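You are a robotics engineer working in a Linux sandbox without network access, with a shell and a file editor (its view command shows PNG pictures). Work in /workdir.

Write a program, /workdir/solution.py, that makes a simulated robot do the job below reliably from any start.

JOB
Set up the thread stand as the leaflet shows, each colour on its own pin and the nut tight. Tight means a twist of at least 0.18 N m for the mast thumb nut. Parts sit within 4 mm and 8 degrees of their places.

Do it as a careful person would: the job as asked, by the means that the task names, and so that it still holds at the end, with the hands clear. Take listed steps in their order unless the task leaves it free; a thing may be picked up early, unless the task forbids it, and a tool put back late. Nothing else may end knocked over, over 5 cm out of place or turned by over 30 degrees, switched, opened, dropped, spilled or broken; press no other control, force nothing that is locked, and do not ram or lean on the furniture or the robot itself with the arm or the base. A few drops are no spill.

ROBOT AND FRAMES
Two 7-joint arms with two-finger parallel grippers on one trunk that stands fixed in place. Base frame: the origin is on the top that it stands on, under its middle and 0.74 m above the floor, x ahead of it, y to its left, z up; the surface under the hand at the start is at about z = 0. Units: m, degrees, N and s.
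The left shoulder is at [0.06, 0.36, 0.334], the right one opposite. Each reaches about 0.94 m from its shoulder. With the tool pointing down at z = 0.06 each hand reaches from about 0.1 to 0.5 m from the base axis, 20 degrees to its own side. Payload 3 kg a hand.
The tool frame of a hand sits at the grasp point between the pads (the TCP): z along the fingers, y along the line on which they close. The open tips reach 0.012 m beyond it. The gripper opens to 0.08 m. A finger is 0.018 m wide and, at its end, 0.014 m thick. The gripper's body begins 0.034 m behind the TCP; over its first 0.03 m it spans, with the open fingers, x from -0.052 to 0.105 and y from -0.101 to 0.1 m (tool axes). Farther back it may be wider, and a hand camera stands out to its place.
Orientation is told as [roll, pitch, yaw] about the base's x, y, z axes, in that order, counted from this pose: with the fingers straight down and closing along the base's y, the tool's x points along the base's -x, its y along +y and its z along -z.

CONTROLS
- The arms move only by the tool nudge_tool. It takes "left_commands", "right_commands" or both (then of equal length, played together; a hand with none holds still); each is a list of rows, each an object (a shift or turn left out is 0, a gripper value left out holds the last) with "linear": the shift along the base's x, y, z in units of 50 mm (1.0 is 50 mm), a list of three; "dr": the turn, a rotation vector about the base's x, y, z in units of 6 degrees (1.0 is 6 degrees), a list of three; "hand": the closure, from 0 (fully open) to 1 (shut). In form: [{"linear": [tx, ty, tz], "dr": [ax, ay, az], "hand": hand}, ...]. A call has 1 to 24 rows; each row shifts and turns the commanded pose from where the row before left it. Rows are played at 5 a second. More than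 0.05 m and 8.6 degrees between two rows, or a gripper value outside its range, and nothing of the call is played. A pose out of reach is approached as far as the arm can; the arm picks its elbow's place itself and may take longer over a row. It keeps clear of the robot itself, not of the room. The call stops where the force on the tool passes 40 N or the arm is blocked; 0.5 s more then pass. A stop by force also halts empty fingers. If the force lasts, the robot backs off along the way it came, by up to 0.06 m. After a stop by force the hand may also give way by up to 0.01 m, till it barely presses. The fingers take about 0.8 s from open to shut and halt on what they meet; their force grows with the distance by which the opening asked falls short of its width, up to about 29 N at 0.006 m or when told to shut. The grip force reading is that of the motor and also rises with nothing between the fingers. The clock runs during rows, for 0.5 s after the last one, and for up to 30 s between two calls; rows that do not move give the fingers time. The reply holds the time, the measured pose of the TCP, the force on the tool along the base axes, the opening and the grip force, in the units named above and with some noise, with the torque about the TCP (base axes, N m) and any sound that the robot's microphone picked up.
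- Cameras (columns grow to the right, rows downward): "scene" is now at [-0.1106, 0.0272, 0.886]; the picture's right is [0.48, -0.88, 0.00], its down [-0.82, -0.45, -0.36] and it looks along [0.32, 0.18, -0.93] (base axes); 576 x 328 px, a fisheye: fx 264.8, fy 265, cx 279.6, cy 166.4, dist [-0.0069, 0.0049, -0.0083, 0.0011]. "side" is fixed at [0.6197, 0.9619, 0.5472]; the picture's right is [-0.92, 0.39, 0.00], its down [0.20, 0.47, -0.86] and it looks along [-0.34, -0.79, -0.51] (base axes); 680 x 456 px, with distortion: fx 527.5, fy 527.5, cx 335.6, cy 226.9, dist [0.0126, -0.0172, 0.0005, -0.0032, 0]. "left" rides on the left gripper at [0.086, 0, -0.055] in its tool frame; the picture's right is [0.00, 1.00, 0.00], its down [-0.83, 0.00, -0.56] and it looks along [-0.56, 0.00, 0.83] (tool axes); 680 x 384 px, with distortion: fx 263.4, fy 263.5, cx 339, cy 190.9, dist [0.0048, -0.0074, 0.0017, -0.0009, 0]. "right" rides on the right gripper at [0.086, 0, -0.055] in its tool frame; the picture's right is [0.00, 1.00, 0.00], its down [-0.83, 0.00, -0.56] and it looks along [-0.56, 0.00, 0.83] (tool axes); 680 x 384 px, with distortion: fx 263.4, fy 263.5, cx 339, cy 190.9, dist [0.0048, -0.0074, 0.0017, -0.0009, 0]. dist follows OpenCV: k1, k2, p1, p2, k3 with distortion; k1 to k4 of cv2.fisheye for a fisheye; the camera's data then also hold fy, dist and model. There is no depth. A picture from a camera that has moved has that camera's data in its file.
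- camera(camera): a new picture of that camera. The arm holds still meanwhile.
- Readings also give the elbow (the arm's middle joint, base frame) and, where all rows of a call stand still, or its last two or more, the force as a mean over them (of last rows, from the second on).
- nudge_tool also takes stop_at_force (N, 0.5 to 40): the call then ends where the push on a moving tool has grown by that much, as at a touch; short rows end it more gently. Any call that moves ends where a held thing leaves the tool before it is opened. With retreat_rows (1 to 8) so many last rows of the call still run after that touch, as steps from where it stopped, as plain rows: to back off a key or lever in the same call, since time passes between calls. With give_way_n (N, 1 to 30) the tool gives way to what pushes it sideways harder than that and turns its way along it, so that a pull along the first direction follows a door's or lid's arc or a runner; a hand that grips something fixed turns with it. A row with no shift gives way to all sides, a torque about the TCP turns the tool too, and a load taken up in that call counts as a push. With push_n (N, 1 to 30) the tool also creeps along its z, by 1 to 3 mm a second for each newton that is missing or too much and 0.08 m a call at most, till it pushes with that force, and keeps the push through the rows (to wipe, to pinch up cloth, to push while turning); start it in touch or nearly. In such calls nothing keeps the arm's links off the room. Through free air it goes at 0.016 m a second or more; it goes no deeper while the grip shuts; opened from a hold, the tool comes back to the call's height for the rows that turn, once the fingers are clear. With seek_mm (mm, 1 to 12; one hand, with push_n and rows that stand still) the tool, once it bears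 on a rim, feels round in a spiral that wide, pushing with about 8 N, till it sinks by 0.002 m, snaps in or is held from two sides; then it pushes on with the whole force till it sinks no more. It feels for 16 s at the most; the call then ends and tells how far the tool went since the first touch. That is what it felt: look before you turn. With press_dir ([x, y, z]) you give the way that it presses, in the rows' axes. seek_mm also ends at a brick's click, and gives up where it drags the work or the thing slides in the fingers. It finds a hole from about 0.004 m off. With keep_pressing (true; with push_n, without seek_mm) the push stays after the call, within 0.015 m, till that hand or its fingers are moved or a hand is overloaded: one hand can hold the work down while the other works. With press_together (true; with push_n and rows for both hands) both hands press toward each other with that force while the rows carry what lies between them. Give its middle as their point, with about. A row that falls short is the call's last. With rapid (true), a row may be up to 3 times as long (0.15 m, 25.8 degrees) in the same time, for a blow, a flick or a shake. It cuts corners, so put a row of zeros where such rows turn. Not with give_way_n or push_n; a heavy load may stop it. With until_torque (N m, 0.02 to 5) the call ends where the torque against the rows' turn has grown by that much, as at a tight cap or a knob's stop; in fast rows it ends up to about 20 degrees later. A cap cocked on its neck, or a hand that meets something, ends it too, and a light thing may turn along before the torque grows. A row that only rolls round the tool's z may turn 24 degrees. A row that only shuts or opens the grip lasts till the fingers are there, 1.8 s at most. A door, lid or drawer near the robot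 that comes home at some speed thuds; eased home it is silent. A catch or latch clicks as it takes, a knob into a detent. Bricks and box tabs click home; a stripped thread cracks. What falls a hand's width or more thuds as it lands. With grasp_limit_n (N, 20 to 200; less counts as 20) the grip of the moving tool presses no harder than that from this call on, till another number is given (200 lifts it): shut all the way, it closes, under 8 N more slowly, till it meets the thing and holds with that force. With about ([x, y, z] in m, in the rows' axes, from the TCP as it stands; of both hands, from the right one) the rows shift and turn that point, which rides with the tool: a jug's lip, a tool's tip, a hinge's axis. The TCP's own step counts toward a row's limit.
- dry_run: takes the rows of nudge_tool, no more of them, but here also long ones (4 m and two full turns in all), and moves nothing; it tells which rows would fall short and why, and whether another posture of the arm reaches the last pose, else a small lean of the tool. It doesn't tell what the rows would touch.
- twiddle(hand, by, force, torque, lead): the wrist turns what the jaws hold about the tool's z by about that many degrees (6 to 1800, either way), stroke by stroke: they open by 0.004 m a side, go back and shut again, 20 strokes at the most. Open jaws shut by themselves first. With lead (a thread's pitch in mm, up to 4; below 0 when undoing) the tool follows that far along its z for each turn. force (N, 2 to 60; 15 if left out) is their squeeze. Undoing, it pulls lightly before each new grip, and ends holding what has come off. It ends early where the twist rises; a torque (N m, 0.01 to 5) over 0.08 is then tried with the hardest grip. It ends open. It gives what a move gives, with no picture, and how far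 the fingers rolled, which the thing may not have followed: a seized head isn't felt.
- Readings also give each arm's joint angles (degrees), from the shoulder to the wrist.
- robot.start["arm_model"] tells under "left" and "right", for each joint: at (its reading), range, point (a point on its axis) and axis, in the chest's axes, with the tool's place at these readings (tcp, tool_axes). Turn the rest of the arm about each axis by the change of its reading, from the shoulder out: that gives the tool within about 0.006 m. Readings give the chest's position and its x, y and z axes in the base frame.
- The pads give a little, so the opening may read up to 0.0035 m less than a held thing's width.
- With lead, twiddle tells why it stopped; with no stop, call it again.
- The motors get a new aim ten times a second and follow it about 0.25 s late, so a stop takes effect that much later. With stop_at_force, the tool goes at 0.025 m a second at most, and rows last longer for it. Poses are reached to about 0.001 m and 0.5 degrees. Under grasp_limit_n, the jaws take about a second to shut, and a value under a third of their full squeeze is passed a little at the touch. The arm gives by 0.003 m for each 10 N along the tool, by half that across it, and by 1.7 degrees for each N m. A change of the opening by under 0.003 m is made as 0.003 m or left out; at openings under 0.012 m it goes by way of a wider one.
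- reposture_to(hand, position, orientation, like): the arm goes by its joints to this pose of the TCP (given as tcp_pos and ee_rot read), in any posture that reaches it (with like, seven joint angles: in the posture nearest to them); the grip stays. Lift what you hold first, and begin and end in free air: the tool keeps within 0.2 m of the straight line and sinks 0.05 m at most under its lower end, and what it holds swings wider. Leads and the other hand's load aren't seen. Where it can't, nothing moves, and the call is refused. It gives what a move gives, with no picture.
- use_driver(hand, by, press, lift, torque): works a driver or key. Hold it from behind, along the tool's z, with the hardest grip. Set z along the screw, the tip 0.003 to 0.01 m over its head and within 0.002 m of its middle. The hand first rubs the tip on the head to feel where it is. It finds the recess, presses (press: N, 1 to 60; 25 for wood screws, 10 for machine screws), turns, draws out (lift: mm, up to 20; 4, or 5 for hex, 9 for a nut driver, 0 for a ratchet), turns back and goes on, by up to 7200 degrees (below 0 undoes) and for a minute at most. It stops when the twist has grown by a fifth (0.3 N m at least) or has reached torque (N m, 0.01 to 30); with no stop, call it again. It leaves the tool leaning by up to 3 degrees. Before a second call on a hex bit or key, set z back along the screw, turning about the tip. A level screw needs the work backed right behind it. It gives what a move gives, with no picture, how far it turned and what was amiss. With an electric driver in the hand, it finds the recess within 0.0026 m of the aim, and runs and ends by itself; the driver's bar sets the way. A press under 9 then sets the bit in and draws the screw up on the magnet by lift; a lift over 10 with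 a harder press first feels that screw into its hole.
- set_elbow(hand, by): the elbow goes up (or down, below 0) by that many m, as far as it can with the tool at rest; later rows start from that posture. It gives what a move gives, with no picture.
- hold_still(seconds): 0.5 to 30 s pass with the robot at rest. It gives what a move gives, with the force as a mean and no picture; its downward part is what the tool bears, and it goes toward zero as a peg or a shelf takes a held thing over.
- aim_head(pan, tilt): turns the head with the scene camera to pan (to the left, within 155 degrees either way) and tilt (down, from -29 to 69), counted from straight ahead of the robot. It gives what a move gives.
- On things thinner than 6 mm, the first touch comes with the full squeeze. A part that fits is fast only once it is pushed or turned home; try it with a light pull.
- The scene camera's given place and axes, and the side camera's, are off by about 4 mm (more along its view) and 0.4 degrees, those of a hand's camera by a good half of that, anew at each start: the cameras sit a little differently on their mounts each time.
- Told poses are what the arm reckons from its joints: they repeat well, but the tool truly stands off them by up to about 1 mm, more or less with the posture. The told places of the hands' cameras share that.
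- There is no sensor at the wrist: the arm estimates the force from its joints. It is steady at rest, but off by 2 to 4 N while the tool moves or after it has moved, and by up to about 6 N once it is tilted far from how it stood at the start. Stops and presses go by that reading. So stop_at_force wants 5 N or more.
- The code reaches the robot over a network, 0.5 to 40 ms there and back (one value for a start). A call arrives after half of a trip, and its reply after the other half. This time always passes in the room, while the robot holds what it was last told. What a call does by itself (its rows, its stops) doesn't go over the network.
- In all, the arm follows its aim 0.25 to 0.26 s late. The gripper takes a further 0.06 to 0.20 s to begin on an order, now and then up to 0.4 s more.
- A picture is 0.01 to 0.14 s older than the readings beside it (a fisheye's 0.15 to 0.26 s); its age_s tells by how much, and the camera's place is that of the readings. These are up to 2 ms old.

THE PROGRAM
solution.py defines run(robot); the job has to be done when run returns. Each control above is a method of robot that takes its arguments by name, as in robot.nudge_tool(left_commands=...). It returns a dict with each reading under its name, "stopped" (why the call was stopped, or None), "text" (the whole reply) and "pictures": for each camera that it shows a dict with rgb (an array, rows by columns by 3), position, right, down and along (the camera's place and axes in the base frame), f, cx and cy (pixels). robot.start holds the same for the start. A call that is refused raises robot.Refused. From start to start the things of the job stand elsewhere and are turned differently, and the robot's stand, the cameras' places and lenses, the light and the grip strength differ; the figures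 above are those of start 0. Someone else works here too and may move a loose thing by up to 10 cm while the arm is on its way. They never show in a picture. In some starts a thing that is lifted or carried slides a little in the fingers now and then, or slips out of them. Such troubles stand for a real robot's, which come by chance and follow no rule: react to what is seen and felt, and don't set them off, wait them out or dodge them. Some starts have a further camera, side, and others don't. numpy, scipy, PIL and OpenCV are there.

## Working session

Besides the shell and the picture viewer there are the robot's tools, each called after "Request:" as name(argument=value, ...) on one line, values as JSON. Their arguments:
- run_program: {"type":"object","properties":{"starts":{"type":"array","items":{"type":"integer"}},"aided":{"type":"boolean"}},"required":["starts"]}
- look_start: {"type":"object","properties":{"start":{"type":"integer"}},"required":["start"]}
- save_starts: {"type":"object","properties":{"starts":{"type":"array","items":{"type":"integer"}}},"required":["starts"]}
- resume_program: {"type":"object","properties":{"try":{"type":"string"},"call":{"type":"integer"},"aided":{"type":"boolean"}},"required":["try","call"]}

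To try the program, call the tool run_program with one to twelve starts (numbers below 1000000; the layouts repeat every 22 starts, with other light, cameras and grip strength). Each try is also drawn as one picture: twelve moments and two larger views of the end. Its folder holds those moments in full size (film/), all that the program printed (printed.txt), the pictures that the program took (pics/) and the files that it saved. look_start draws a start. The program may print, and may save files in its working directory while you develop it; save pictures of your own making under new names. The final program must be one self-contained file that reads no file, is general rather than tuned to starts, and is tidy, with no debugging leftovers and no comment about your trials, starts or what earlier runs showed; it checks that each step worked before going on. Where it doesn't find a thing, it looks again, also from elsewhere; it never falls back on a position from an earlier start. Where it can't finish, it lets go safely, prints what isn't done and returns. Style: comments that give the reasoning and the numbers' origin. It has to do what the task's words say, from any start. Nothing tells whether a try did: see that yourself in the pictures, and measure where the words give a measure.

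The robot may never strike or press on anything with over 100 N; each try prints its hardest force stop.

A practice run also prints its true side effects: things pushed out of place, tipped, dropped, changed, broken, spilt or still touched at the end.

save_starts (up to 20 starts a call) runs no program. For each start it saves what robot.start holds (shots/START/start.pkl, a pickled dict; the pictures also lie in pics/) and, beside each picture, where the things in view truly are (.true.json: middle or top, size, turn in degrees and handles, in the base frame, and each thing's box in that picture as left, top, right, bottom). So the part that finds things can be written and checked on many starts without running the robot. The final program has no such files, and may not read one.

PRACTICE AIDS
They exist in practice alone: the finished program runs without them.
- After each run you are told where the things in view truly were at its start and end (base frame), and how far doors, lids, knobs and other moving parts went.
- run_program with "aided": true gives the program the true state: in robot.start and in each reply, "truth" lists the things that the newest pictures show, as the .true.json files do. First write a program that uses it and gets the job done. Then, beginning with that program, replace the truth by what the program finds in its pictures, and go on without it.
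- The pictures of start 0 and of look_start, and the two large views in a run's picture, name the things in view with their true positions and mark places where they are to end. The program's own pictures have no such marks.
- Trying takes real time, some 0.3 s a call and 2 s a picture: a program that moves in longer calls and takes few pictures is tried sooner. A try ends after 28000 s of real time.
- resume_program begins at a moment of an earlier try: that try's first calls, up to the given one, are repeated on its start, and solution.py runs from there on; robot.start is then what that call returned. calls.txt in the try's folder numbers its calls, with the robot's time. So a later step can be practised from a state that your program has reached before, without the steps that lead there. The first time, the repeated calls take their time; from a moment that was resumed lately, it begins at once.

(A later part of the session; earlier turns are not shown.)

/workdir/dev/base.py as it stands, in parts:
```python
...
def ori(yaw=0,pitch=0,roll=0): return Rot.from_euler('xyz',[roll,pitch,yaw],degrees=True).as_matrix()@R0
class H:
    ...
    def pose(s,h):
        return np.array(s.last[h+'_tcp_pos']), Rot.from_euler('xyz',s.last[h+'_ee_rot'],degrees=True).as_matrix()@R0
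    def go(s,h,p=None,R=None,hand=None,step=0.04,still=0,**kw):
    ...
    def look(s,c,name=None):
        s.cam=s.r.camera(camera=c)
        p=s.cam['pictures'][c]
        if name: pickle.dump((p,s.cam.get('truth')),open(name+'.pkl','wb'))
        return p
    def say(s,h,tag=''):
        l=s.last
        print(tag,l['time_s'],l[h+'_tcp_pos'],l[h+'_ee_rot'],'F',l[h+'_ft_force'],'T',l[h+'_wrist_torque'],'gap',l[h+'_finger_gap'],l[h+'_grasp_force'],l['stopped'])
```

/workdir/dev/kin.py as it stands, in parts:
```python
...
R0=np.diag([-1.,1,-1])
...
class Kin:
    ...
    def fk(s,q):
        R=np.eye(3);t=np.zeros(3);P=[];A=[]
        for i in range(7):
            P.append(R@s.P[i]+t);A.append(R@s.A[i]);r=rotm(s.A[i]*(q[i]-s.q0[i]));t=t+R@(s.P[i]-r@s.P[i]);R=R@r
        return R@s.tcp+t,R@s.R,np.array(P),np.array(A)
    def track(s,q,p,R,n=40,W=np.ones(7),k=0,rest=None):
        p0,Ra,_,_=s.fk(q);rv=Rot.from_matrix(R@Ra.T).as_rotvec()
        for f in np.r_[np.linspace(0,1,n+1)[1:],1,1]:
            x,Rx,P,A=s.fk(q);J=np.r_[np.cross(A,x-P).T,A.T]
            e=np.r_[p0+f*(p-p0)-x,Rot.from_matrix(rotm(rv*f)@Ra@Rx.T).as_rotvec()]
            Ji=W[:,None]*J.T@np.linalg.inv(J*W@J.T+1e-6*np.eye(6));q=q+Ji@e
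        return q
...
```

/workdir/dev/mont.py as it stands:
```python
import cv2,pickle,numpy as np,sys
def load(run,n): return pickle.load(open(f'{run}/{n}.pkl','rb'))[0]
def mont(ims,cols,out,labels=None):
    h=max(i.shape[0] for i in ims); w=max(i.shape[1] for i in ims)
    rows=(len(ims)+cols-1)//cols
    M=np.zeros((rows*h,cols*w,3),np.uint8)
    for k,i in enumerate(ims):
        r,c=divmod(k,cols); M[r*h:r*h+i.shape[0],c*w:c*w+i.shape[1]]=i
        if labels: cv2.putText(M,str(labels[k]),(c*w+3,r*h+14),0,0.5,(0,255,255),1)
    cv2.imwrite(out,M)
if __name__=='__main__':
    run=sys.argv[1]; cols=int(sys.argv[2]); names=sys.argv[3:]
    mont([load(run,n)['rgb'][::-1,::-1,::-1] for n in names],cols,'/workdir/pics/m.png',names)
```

```bash
cd /workdir && cat runs/010_start0/printed.txt | cut -c1-600 | head -14; python3 dev/mont.py runs/010_start0 2 a b c0 end
```

```text
dict_keys(['stopped', 'text', 'time_s', 'left_tcp_pos', 'left_ee_rot', 'left_ft_force', 'left_wrist_torque', 'left_finger_gap', 'left_grasp_force', 'left_joint angles', 'left_elbow', 'right_tcp_pos', 'right_ee_rot', 'right_ft_force', 'right_wrist_torque', 'right_finger_gap', 'right_grasp_force', 'right_joint angles', 'right_elbow', "right joints allow a turn about the tool's z of", 'chest position', 'chest axes', 'head pan, tilt', 'stops so far', 'pictures', 'arm_model'])
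start 207.8 [0.3499, 0.1528, 0.255] [-0.1, 0.0, 46.0] F [0.1, 0.2, -1.2] T [-0.2, -0.2, 0.14] gap 0.0253 28.5 None
    ['right_mean force: [0.06, 0.1, -1.31]', 'right_joint angles: [-49.1, -56.4, 92.1, 110.8, 58.5, 77.0, -21.6]', 'stops so far: 1, the hardest at 118 N']
near 208.7 [0.3493, 0.1537, 0.2497] [-0.1, 0.1, 46.5] F [0.4, 0.4, -0.4] T [-0.09, -0.09, 0.15] gap 0.0253 29.0 None
seek 225.8 [0.3526, 0.1549, 0.2485] [0.1, -0.3, 46.4] F [-2.0, 0.4, 5.9] T [-0.18, -0.27, 0.14] gap 0.0253 29.0 None
    ['right_mean force: [-1.15, -0.43, 4.96]', 'right_joint angles: [-49.9, -53.2, 94.8, 111.1, 56.4, 73.6, -20.9]', "right joints allow a turn about the tool's z of: [20.0, -210.0]", 'the right tool went since the first touch: [0.0026, 0.0008, 0.0001]', 'stops so far: 1, the hardest at 118 N']
turn 227.3 [0.3522, 0.154, 0.2484] [0.1, 0.1, -13.3] F [-2.1, -0.4, 5.4] T [-0.17, -0.25, 0.11] gap 0.0253 28.9 None
    ['right_joint angles: [-49.8, -57.5, 92.5, 110.6, 59.9, 77.1, 37.1]', "right joints allow a turn about the tool's z of: [0.0, -270.0]", 'stops so far: 1, the hardest at 118 N']
turn 228.6 [0.352, 0.1545, 0.2484] [-0.1, 0.1, -42.7] F [0.4, -0.3, -1.4] T [-0.1, -0.09, 0.05] gap 0.0253 29.5 stopped in row 4 (right hand): the arm was blocked (arm near the robot's body); the commanded pose is now the measured one
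    ['right_joint angles: [-49.9, -58.2, 92.2, 110.4, 60.5, 77.8, 66.3]', "right joints allow a turn about the tool's z of: [0.0, -300.0]", 'stops so far: 2, the hardest at 118 N', "stopped in row 4 (right hand): the arm was blocked (arm near the robot's body); the commanded pose is now the measured one"]
turn 229.4 [0.3522, 0.1544, 0.2484] [-0.1, 0.1, -44.7] F [0.4, -0.8, -0.7] T [-0.06, -0.07, -0.04] gap 0.0253 29.1 stopped in row 2 (right hand): the arm was blocked (arm near the robot's body); the commanded pose is now the measured one
    ['right_joint angles: [-49.9, -58.4, 92.1, 110.4, 60.6, 77.9, 68.2]', "right joints allow a turn about the tool's z of: [0.0, -300.0]", 'stops so far: 3, the hardest at 118 N', "stopped in row 2 (right hand): the arm was blocked (arm near the robot's body); the commanded pose is now the measured one"]
tw 250.0 [0.3526, 0.1549, 0.2448] [0.3, 0.1, 135.1] F [-1.7, -1.0, 0.0] T [0.07, -0.27, 0.1] gap 0.0045 17.9 the grip shut on nothing
    ['right_mean force: [-1.57, -0.78, 0.02]', 'right_joint angles: [-74.0, -19.2, 131.4, 114.4, 17.7, 54.2, -86.7]', 'heard: thud', 'stops so far: 3, the hardest at 118 N', 'fingers rolled: 0.0', 'strokes: 0', 'stopped: the grip shut on nothing']
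```

View /workdir/pics/m.png

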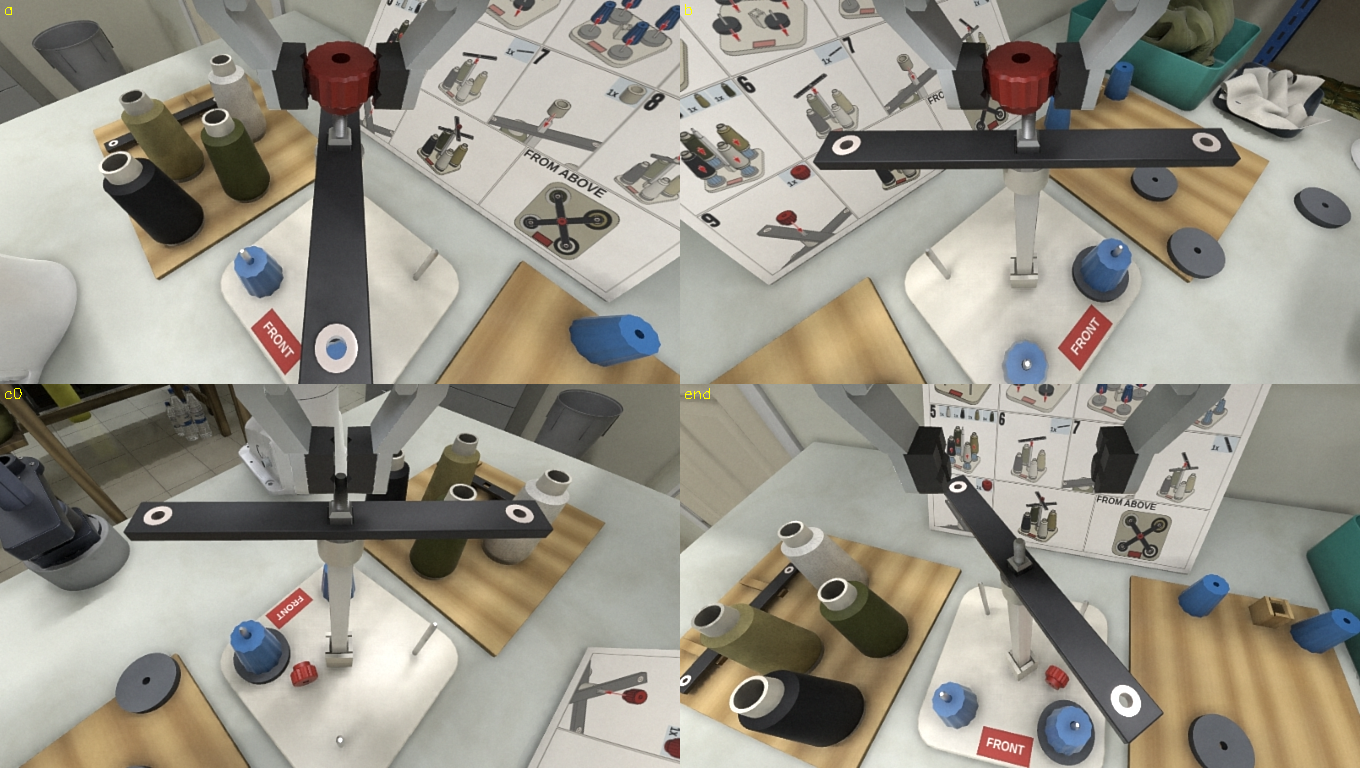

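```bash
cd /workdir && cat dev/base.py > solution.py && sed -n '3,/return q/p' dev/kin.py >> solution.py && cat >> solution.py <<'E'
def extra(l): print('   ',[x for x in l['text'].split('\n') if not x.startswith(('left','right_tcp','right_ee','right_ft','right_wr','right_fi','right_gr','right_el','chest','head','time','stops so'))])
def run(robot):
    h=H(robot); r='right'; K=Kin(robot.start,r)
    def rp(a,q):
        p,R,_,_=K.fk(q)
        h.last=robot.reposture_to(hand=a,position=list(p),orientation=list(Rot.from_matrix(R@R0).as_euler('xyz',degrees=True)),like=list(np.degrees(q)))
    b=np.array([.3492,.1536,0]); Z=lambda z:b+[0,0,z]
    h.go(r,Z(.30),ori(46.4))
    q=K.track(np.radians([60,20,0,110,0,90,-20]),Z(.30),ori(80)); print(np.degrees(q)); rp(r,q); h.say(r,'rp'); extra(h.last)
    h.go(r,Z(.256),ori(136.4),still=1); h.go(r,Z(.256),ori(136.4),still=1); h.say(r,'v0'); h.look(r,'v0')
    h.go(r,Z(.256),ori(226.4),still=1); h.go(r,Z(.256),ori(226.4),still=1); h.say(r,'v1'); h.look(r,'v1')
    h.go(r,Z(.245),ori(226.4),step=.002,stop_at_force=5); h.say(r,'near'); extra(h.last); h.look(r,'a')
    for i in range(8):
        h.last=robot.nudge_tool(right_commands=[{'dr':[0,0,-1.25]}]*4,push_n=5); h.say(r,'turn'); extra(h.last)
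        if i%3==2: h.look(r,f'b{i}')
    h.last=robot.nudge_tool(right_commands=[{'linear':[0,0,.02]}]*6,stop_at_force=6); h.say(r,'pull'); h.look(r,'c')
E
```

```text
(no output)
```

Request:
resume_program(try="009_start0", call=167)

```text
start 0: the program ran to its end; ended at 232 s after 22 calls; force stops 0; side effects: ts nut is still touched; picture: runs/011_start0/film.png
truly, at the start (base frame, m): thread stand base middle [0.348, 0.154, 0.045], turned -89.0 degrees; cone pad middle [0.229, -0.007, 0.013], turned 28.0 degrees; cone holder middle [0.42, -0.01, 0.033], turned -90.0 degrees; overlock cone middle [0.345, 0.332, 0.067], turned -94.0 degrees; cone pad middle [0.253, -0.1, 0.013], turned -90.0 degrees; cone holder middle [0.415, -0.09, 0.033], turned -90.0 degrees; overlock cone middle [0.296, 0.424, 0.067], turned 9.0 degrees; cone pad middle [0.138, -0.19, 0.005], turned -128.0 degrees; cone holder middle [0.466, -0.197, 0.033], turned -143.0 degrees; overlock cone middle [0.252, 0.338, 0.067], turned -94.0 degrees; cone pad middle [0.34, -0.012, 0.013], turned -90.0 degrees; cone holder middle [0.485, -0.06, 0.033], turned -90.0 degrees; overlock cone middle [0.403, 0.424, 0.067], turned -72.0 degrees; square mast middle [0.483, -0.145, 0.118], turned -90.0 degrees; thread guide arm middle [0.321, 0.522, 0.018], turned -4.0 degrees; thread guide arm middle [0.324, 0.572, 0.018], turned -4.0 degrees
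truly, at the end (base frame, m): thread stand base middle [0.348, 0.154, 0.045], turned -89.0 degrees; cone pad middle [0.23, -0.006, 0.013], turned 27.0 degrees; cone holder middle [0.292, 0.095, 0.049], turned 179.0 degrees; overlock cone middle [0.345, 0.332, 0.067], turned -94.0 degrees; cone pad middle [0.292, 0.095, 0.019], turned -90.0 degrees; cone holder middle [0.289, 0.211, 0.039], turned 0.0 degrees; overlock cone middle [0.296, 0.424, 0.067], turned 9.0 degrees; cone pad middle [0.138, -0.19, 0.005], turned -128.0 degrees; cone holder middle [0.466, -0.196, 0.033], turned -144.0 degrees; overlock cone middle [0.252, 0.338, 0.067], turned -94.0 degrees; cone pad middle [0.315, -0.062, 0.013], turned -90.0 degrees; cone holder middle [0.486, -0.06, 0.033], turned -90.0 degrees; overlock cone middle [0.403, 0.424, 0.067], turned -72.0 degrees; square mast middle [0.349, 0.154, 0.127], turned -45.0 degrees; thread guide arm middle [0.321, 0.522, 0.018], turned -4.0 degrees; thread guide arm middle [0.35, 0.154, 0.214], turned 45.0 degrees

    ['right_joint angles: [-6.8, 39.6, 77.2, 113.0, -43.7, 64.3, -137.2]', "right joints allow a turn about the tool's z of: [280.0, -80.0]", "stopped in row 5 (right hand): the force on the tool changed by as much as was asked; the commanded pose now lies on the row's line, as far along as the tool got"]
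turn 220.6 [0.3487, 0.1535, 0.239] [0.1, 0.1, -163.6] F [-2.5, -1.6, -2.6] T [0.23, -0.42, 0.12] gap 0.0253 28.8 None
    ['right_joint angles: [-3.9, 34.7, 72.0, 113.9, -38.6, 60.5, -110.4]', "right joints allow a turn about the tool's z of: [250.0, -110.0]"]
turn 221.9 [0.349, 0.1533, 0.2388] [0.0, 0.3, 166.4] F [-3.1, 0.4, 3.8] T [-0.25, -0.26, 0.09] gap 0.0253 29.3 None
    ['right_joint angles: [-0.6, 29.6, 67.1, 114.5, -32.9, 57.6, -83.8]', "right joints allow a turn about the tool's z of: [220.0, -140.0]"]
turn 223.2 [0.3486, 0.1538, 0.2387] [0.1, 0.4, 136.2] F [-0.9, -0.4, 7.7] T [-0.09, -0.34, 0.06] gap 0.0253 28.6 None
    ['right_joint angles: [3.9, 25.5, 61.5, 114.7, -27.6, 55.9, -57.0]', "right joints allow a turn about the tool's z of: [190.0, -170.0]"]
turn 224.6 [0.3492, 0.1535, 0.2388] [0.2, 0.3, 106.4] F [-2.5, -0.7, 4.8] T [-0.09, -0.17, 0.11] gap 0.0253 29.3 None
    ['right_joint angles: [8.4, 22.4, 55.9, 114.9, -22.9, 54.7, -30.3]', "right joints allow a turn about the tool's z of: [160.0, -200.0]"]
turn 225.9 [0.3486, 0.154, 0.2387] [-0.1, 0.0, 76.5] F [-1.1, -0.4, 6.4] T [-0.08, -0.21, 0.07] gap 0.0253 29.0 None
    ['right_joint angles: [13.2, 19.8, 50.5, 115.5, -19.2, 53.2, -2.8]', "right joints allow a turn about the tool's z of: [130.0, -230.0]"]
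turn 227.2 [0.3487, 0.1536, 0.2386] [-0.1, -0.2, 46.5] F [-3.8, -1.9, 7.0] T [-0.14, -0.49, 0.01] gap 0.0253 29.1 None
    ['right_joint angles: [17.8, 18.0, 45.3, 115.9, -16.2, 52.2, 25.3]', "right joints allow a turn about the tool's z of: [100.0, -260.0]"]
turn 228.5 [0.3489, 0.1536, 0.2385] [-0.1, -0.1, 16.5] F [0.1, -0.2, 3.8] T [-0.19, -0.14, 0.15] gap 0.0253 28.7 None
    ['right_joint angles: [22.4, 16.8, 40.3, 115.8, -13.9, 52.0, 53.6]', "right joints allow a turn about the tool's z of: [70.0, -290.0]"]
turn 229.8 [0.3486, 0.1542, 0.2384] [-0.1, -0.2, -13.4] F [-1.7, -2.1, 5.1] T [-0.04, -0.37, 0.05] gap 0.0253 28.6 None
    ['right_joint angles: [26.7, 16.0, 35.8, 115.7, -12.1, 51.9, 82.3]', "right joints allow a turn about the tool's z of: [40.0, -320.0]"]
pull 231.6 [0.3492, 0.1536, 0.2415] [-0.1, 0.0, -13.3] F [-1.6, -1.9, -2.0] T [0.09, -0.4, -0.07] gap 0.0253 29.1 None
```

```bash
cd /workdir && cat runs/011_start0/printed.txt | cut -c1-300 | head -9; python3 dev/mont.py runs/011_start0 2 v0 v1 a c
```

```text
[ 6.03817937e+01  8.74964439e+00  2.47314606e-01  1.12184218e+02
 -4.22662600e-02  5.90622058e+01 -1.93575126e+01]
rp 210.1 [0.2772, 0.1533, 0.4878] [-0.1, -0.3, 58.0] F [-2.2, 1.4, -0.9] T [-0.21, -0.31, 0.09] gap 0.0253 29.3 stopped (right hand): the arm was blocked (hand on something outside); the commanded pose is now the measured one
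    ['right_joint angles: [-19.6, -8.0, 81.7, 96.6, 7.9, 84.4, 3.3]', 'the right wrist leant on something, up to 23 N', 'stopped (right hand): the arm was blocked (hand on something outside); the commanded pose is now the measured one']
STOP stopped in row 3 (right hand): the arm was blocked; the commanded pose is now the measured one
STOP stopped in row 3 (right hand): the arm was blocked; the commanded pose is now the measured one
v0 211.9 [0.2832, 0.1534, 0.4548] [-0.7, 0.3, 70.0] F [-2.1, -1.2, -0.1] T [0.07, -0.22, 0.03] gap 0.0253 29.0 stopped in row 3 (right hand): the arm was blocked; the commanded pose is now the measured one
STOP stopped in row 2 (right hand): the arm was blocked; the commanded pose is now the measured one
v1 217.4 [0.3498, 0.1529, 0.2547] [0.0, -0.2, -133.7] F [-1.6, -1.9, -0.7] T [0.05, -0.27, 0.1] gap 0.0253 29.1 None
```

View /workdir/pics/m.png

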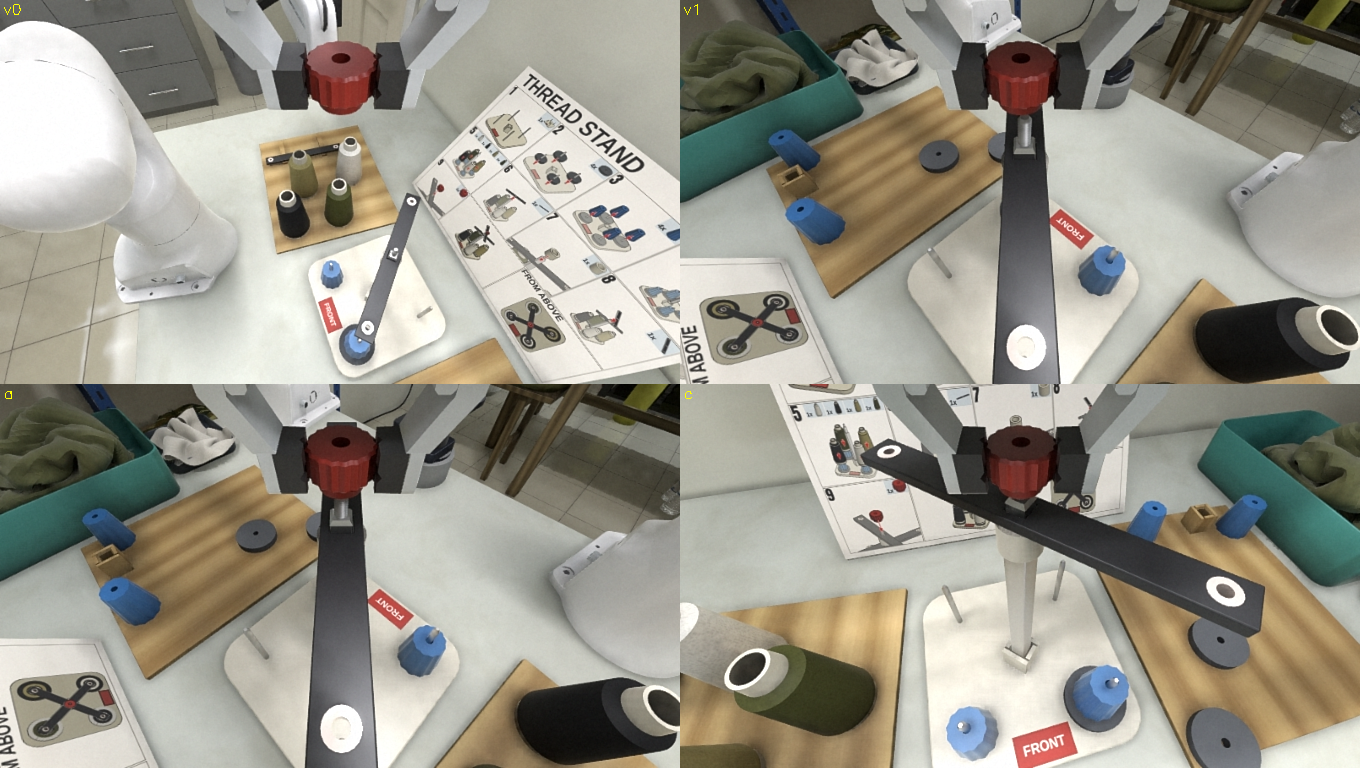

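```bash
cd /workdir && cat runs/011_start0/printed.txt | cut -c1-300 | sed -n 10,12p; cat runs/011_start0/calls.txt | tail -8; cat dev/base.py > solution.py && cat >> solution.py <<'E'
def extra(l): print('   ',[x for x in l['text'].split('\n') if not x.startswith(('left','right_tcp','right_ee','right_ft','right_wr','right_fi','right_gr','right_el','chest','head','time','stops so'))])
def run(robot):
    h=H(robot); r='right'
    for i in range(4):
        h.last=robot.twiddle(hand=r,by=1800,lead=1.0,torque=0.25); h.say(r,'tw'); extra(h.last); h.look(r,f'c{i}')
        if h.last['stopped']: break
    h.go(r,h.pose(r)[0]+[0,0,.03],hand=0.3,still=1); h.look(r,'end')
E
```

```text
STOP stopped in row 5 (right hand): the force on the tool changed by as much as was asked; the commanded pose now lies on the row's line, as far along as the tool got
near 219.2 [0.3487, 0.154, 0.2476] [0.0, 0.2, -133.8] F [-0.9, -1.3, 0.6] T [0.07, -0.25, 0.15] gap 0.0253 29.4 stopped in row 5 (right hand): the force on the tool changed by as much as was asked; the commanded pose now lies on the row's line, as far along as the tool got
    ['right_joint angles: [-6.8, 39.6, 77.2, 113.0, -43.7, 64.3, -137.2]', "right joints allow a turn about the tool's z of: [280.0, -80.0]", "stopped in row 5 (right hand): the force on the tool changed by as much as was asked; the commanded pose now lies on the row's line, as far along as the tool
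182 224.6 s nudge_tool
183 225.9 s nudge_tool
184 227.2 s nudge_tool
185 227.2 s camera
186 228.5 s nudge_tool
187 229.8 s nudge_tool
188 231.6 s nudge_tool
189 231.6 s camera
```

Request:
resume_program(try="011_start0", call=187)

```text
start 0: the program ran to its end; ended at 380 s after 8 calls; force stops 0; side effects: none; picture: runs/012_start0/film.png
truly, at the start (base frame, m): thread stand base middle [0.348, 0.154, 0.045], turned -89.0 degrees; cone pad middle [0.229, -0.007, 0.013], turned 28.0 degrees; cone holder middle [0.42, -0.01, 0.033], turned -90.0 degrees; overlock cone middle [0.345, 0.332, 0.067], turned -94.0 degrees; cone pad middle [0.253, -0.1, 0.013], turned -90.0 degrees; cone holder middle [0.415, -0.09, 0.033], turned -90.0 degrees; overlock cone middle [0.296, 0.424, 0.067], turned 9.0 degrees; cone pad middle [0.138, -0.19, 0.005], turned -128.0 degrees; cone holder middle [0.466, -0.197, 0.033], turned -143.0 degrees; overlock cone middle [0.252, 0.338, 0.067], turned -94.0 degrees; cone pad middle [0.34, -0.012, 0.013], turned -90.0 degrees; cone holder middle [0.485, -0.06, 0.033], turned -90.0 degrees; overlock cone middle [0.403, 0.424, 0.067], turned -72.0 degrees; square mast middle [0.483, -0.145, 0.118], turned -90.0 degrees; thread guide arm middle [0.321, 0.522, 0.018], turned -4.0 degrees; thread guide arm middle [0.324, 0.572, 0.018], turned -4.0 degrees
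truly, at the end (base frame, m): thread stand base middle [0.348, 0.154, 0.045], turned -89.0 degrees; cone pad middle [0.23, -0.006, 0.013], turned 27.0 degrees; cone holder middle [0.292, 0.095, 0.049], turned 179.0 degrees; overlock cone middle [0.345, 0.332, 0.067], turned -94.0 degrees; cone pad middle [0.292, 0.095, 0.019], turned -90.0 degrees; cone holder middle [0.289, 0.211, 0.039], turned 0.0 degrees; overlock cone middle [0.296, 0.424, 0.067], turned 9.0 degrees; cone pad middle [0.138, -0.19, 0.005], turned -128.0 degrees; cone holder middle [0.466, -0.196, 0.033], turned -144.0 degrees; overlock cone middle [0.252, 0.338, 0.067], turned -94.0 degrees; cone pad middle [0.315, -0.062, 0.013], turned -90.0 degrees; cone holder middle [0.486, -0.06, 0.033], turned -90.0 degrees; overlock cone middle [0.403, 0.424, 0.067], turned -72.0 degrees; square mast middle [0.348, 0.154, 0.124], turned -42.0 degrees; thread guide arm middle [0.321, 0.522, 0.018], turned -4.0 degrees; thread guide arm middle [0.348, 0.154, 0.211], turned 47.0 degrees
tw 290.8 [0.3491, 0.1535, 0.2357] [0.2, -0.3, -33.7] F [-0.9, -0.8, -1.1] T [-0.01, -0.19, -0.05] gap 0.0394 0.0 None
    ['right_mean force: [-1.0, -0.74, -1.19]', 'right_joint angles: [40.9, 14.0, 20.6, 116.3, -6.7, 50.6, 99.0]', 'fingers rolled: 920.0', 'strokes: 6']
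tw 353.1 [0.3487, 0.1545, 0.2332] [0.3, -0.6, -34.4] F [-2.0, 0.2, -0.6] T [-0.07, -0.39, 0.07] gap 0.0394 0.0 None
    ['right_mean force: [-2.05, 0.25, -0.69]', 'right_joint angles: [44.2, 14.0, 17.3, 116.3, -6.2, 50.2, 99.4]', 'fingers rolled: 900.0', 'strokes: 6']
tw 378.8 [0.3489, 0.1544, 0.2324] [-0.1, -0.4, 28.2] F [-2.3, -1.1, -1.7] T [-0.11, -0.34, 0.05] gap 0.04 0.0 the twist at the wrist rose to the torque asked for
    ['right_mean force: [-2.29, -1.0, -1.69]', 'right_joint angles: [37.7, 14.7, 24.1, 116.4, -8.1, 50.2, 38.1]', 'fingers rolled: 155.0', 'strokes: 3', 'stopped: the twist at the wrist rose to the torque asked for']
```

```bash
cd /workdir && tail -8 runs/012_start0/calls.txt; cat dev/base.py > solution.py && cat >> solution.py <<'E'
def extra(l): return [x for x in l['text'].split('\n') if not x.startswith(('left','right','chest','head','time','stops so'))]
def run(robot):
    h=H(robot); r='right'
    h.last=robot.nudge_tool(right_commands=[{'dr':[0,0,1]}]*15); h.say(r,'back')
    h.last=robot.nudge_tool(right_commands=[{'dr':[0,0,-.3]}]*2+[{}]*3); h.say(r,'free')
    h.last=robot.nudge_tool(right_commands=[{'hand':1},{},{}]); h.say(r,'grip'); h.look(r,'g')
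    for i in range(24):
        h.last=robot.nudge_tool(right_commands=[{'dr':[0,0,-.25]}]*(2 if i<12 else 6)+[{}]*2); l=h.last
        print(i,l['right_ee_rot'][2],l['right_wrist_torque'][2],l['right_finger_gap'],extra(l))
        if i%6==5: h.look(r,f'g{i}')
E
```

```text
188 290.8 s twiddle
189 290.8 s camera
190 353.1 s twiddle
191 353.1 s camera
192 378.8 s twiddle
193 378.8 s camera
194 379.8 s nudge_tool
195 379.8 s camera
```

Request:
resume_program(try="012_start0", call=192)

```text
start 0: the program ran to its end; ended at 427 s after 32 calls; force stops 0; side effects: ts nut is still touched; picture: runs/013_start0/film.png
truly, at the start (base frame, m): thread stand base middle [0.348, 0.154, 0.045], turned -89.0 degrees; cone pad middle [0.229, -0.007, 0.013], turned 28.0 degrees; cone holder middle [0.42, -0.01, 0.033], turned -90.0 degrees; overlock cone middle [0.345, 0.332, 0.067], turned -94.0 degrees; cone pad middle [0.253, -0.1, 0.013], turned -90.0 degrees; cone holder middle [0.415, -0.09, 0.033], turned -90.0 degrees; overlock cone middle [0.296, 0.424, 0.067], turned 9.0 degrees; cone pad middle [0.138, -0.19, 0.005], turned -128.0 degrees; cone holder middle [0.466, -0.197, 0.033], turned -143.0 degrees; overlock cone middle [0.252, 0.338, 0.067], turned -94.0 degrees; cone pad middle [0.34, -0.012, 0.013], turned -90.0 degrees; cone holder middle [0.485, -0.06, 0.033], turned -90.0 degrees; overlock cone middle [0.403, 0.424, 0.067], turned -72.0 degrees; square mast middle [0.483, -0.145, 0.118], turned -90.0 degrees; thread guide arm middle [0.321, 0.522, 0.018], turned -4.0 degrees; thread guide arm middle [0.324, 0.572, 0.018], turned -4.0 degrees
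truly, at the end (base frame, m): thread stand base middle [0.348, 0.154, 0.045], turned -89.0 degrees; cone pad middle [0.23, -0.006, 0.013], turned 27.0 degrees; cone holder middle [0.292, 0.095, 0.049], turned 179.0 degrees; overlock cone middle [0.345, 0.332, 0.067], turned -94.0 degrees; cone pad middle [0.292, 0.095, 0.019], turned -90.0 degrees; cone holder middle [0.289, 0.211, 0.039], turned 0.0 degrees; overlock cone middle [0.296, 0.424, 0.067], turned 9.0 degrees; cone pad middle [0.138, -0.19, 0.005], turned -128.0 degrees; cone holder middle [0.466, -0.196, 0.033], turned -144.0 degrees; overlock cone middle [0.252, 0.338, 0.067], turned -94.0 degrees; cone pad middle [0.315, -0.062, 0.013], turned -90.0 degrees; cone holder middle [0.486, -0.06, 0.033], turned -90.0 degrees; overlock cone middle [0.403, 0.424, 0.067], turned -72.0 degrees; square mast middle [0.348, 0.154, 0.124], turned -47.0 degrees; thread guide arm middle [0.321, 0.522, 0.018], turned -4.0 degrees; thread guide arm middle [0.348, 0.154, 0.211], turned 42.0 degrees
back 382.3 [0.3482, 0.1544, 0.2323] [-0.2, -0.3, 118.4] F [-1.6, -1.3, -1.6] T [0.06, -0.36, 0.1] gap 0.04 0.1 None
free 383.9 [0.3485, 0.1543, 0.233] [-0.1, -0.3, 114.8] F [-2.7, -0.8, -2.3] T [0.06, -0.32, 0.07] gap 0.04 0.1 None
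grip 385.4 [0.3485, 0.1542, 0.2329] [-0.1, -0.3, 114.4] F [-2.2, -0.9, -1.4] T [0.0, -0.33, 0.1] gap 0.025 28.9 None
0 111.3 0.11 0.025 []
1 109.0 0.26 0.025 []
2 105.9 0.25 0.0246 []
3 102.7 0.04 0.0243 []
4 100.3 0.4 0.0243 []
5 97.5 0.55 0.0243 []
6 94.5 0.54 0.0246 []
7 91.4 0.4 0.025 []
8 88.2 0.46 0.0253 []
9 85.1 0.38 0.0253 []
10 82.0 0.29 0.0253 []
11 79.1 0.35 0.0253 []
12 69.6 0.25 0.0246 []
13 61.3 0.66 0.0243 []
14 52.2 0.36 0.0253 []
15 43.1 0.32 0.0253 []
16 34.0 0.18 0.0246 []
17 25.2 0.59 0.0243 []
18 16.4 0.3 0.0253 []
19 7.2 0.32 0.0253 []
20 -2.2 -0.01 0.0246 []
21 -10.4 0.56 0.0243 []
22 -19.9 0.43 0.0253 []
23 -29.2 0.13 0.0253 []
```

```bash
cd /workdir
python3 - <<'E'
import sys;sys.path.insert(0,'dev')
from mont import *
a=load('runs/004_start0','a7')['rgb'][::-1,::-1,::-1]
b=load('runs/009_start0','mast_in')['rgb'][::-1,::-1,::-1]
ims=[a,cv2.resize(b[30:260,60:330],None,fx=1.66,fy=1.66,interpolation=cv2.INTER_CUBIC)]
for s,n in((('006_start25','R1')),('006_start25','R2'),('007_start34','L0'),('007_start34','R0')):
    ims.append(load('runs/'+s,n)['rgb'][::-1,::-1,::-1])
mont(ims,2,'pics/m.png')
import pickle
for s in range(22):
    st=pickle.load(open(f'shots/{s}/start.pkl','rb'));print(s,st['left_tcp_pos'],st['right_tcp_pos'],st['right_ee_rot'],st['right_joint angles'],st['chest position']) if s%3==0 else 0
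E
```

```text
0 [0.4224, 0.3163, 0.3404] [0.5674, -0.1022, 0.2851] [0.0, 0.0, -0.1] [22.2, 6.4, 4.8, 117.7, -0.6, 55.9, 27.4] [0.0, -0.0, 0.3338]
3 [0.5773, -0.0605, 0.3332] [0.4082, -0.4961, 0.3153] [0.1, 0.1, 0.0] [-21.4, -29.8, 0.0, 150.8, 0.1, 59.1, -21.5] [-0.0001, 0.0001, 0.334]
6 [0.4843, 0.0287, 0.3234] [0.4966, -0.3724, 0.3275] [0.0, 0.0, 0.2] [-2.5, -18.8, 0.8, 139.5, 0.3, 59.3, -2.0] [0.0001, -0.0002, 0.3339]
9 [0.5325, 0.3158, 0.2705] [0.5533, -0.2, 0.3102] [-0.1, -0.1, 0.2] [12.1, -3.6, 5.8, 126.2, 0.3, 57.4, 17.5] [-0.0, -0.0001, 0.3341]
12 [0.6269, 0.095, 0.3016] [0.4431, -0.3493, 0.3625] [-0.1, 0.0, 0.0] [2.8, -30.5, -1.1, 144.2, -0.7, 66.4, 2.2] [0.0, 0.0002, 0.3341]
15 [0.5503, 0.3812, 0.3059] [0.5434, -0.1223, 0.3444] [0.0, 0.0, 0.1] [20.5, -2.0, 5.7, 119.1, 0.2, 62.9, 26.0] [0.0, -0.0, 0.334]
18 [0.5569, -0.056, 0.3236] [0.3684, -0.3702, 0.3184] [-0.1, 0.2, 0.1] [-0.6, -44.1, -1.1, 159.8, -1.0, 64.4, -1.1] [-0.0002, -0.0001, 0.3341]
21 [0.5294, -0.0042, 0.3583] [0.4636, -0.5001, 0.326] [0.0, 0.0, 0.0] [-19.6, -20.5, 0.5, 141.3, 0.1, 59.1, -19.3] [-0.0001, 0.0001, 0.334]
```

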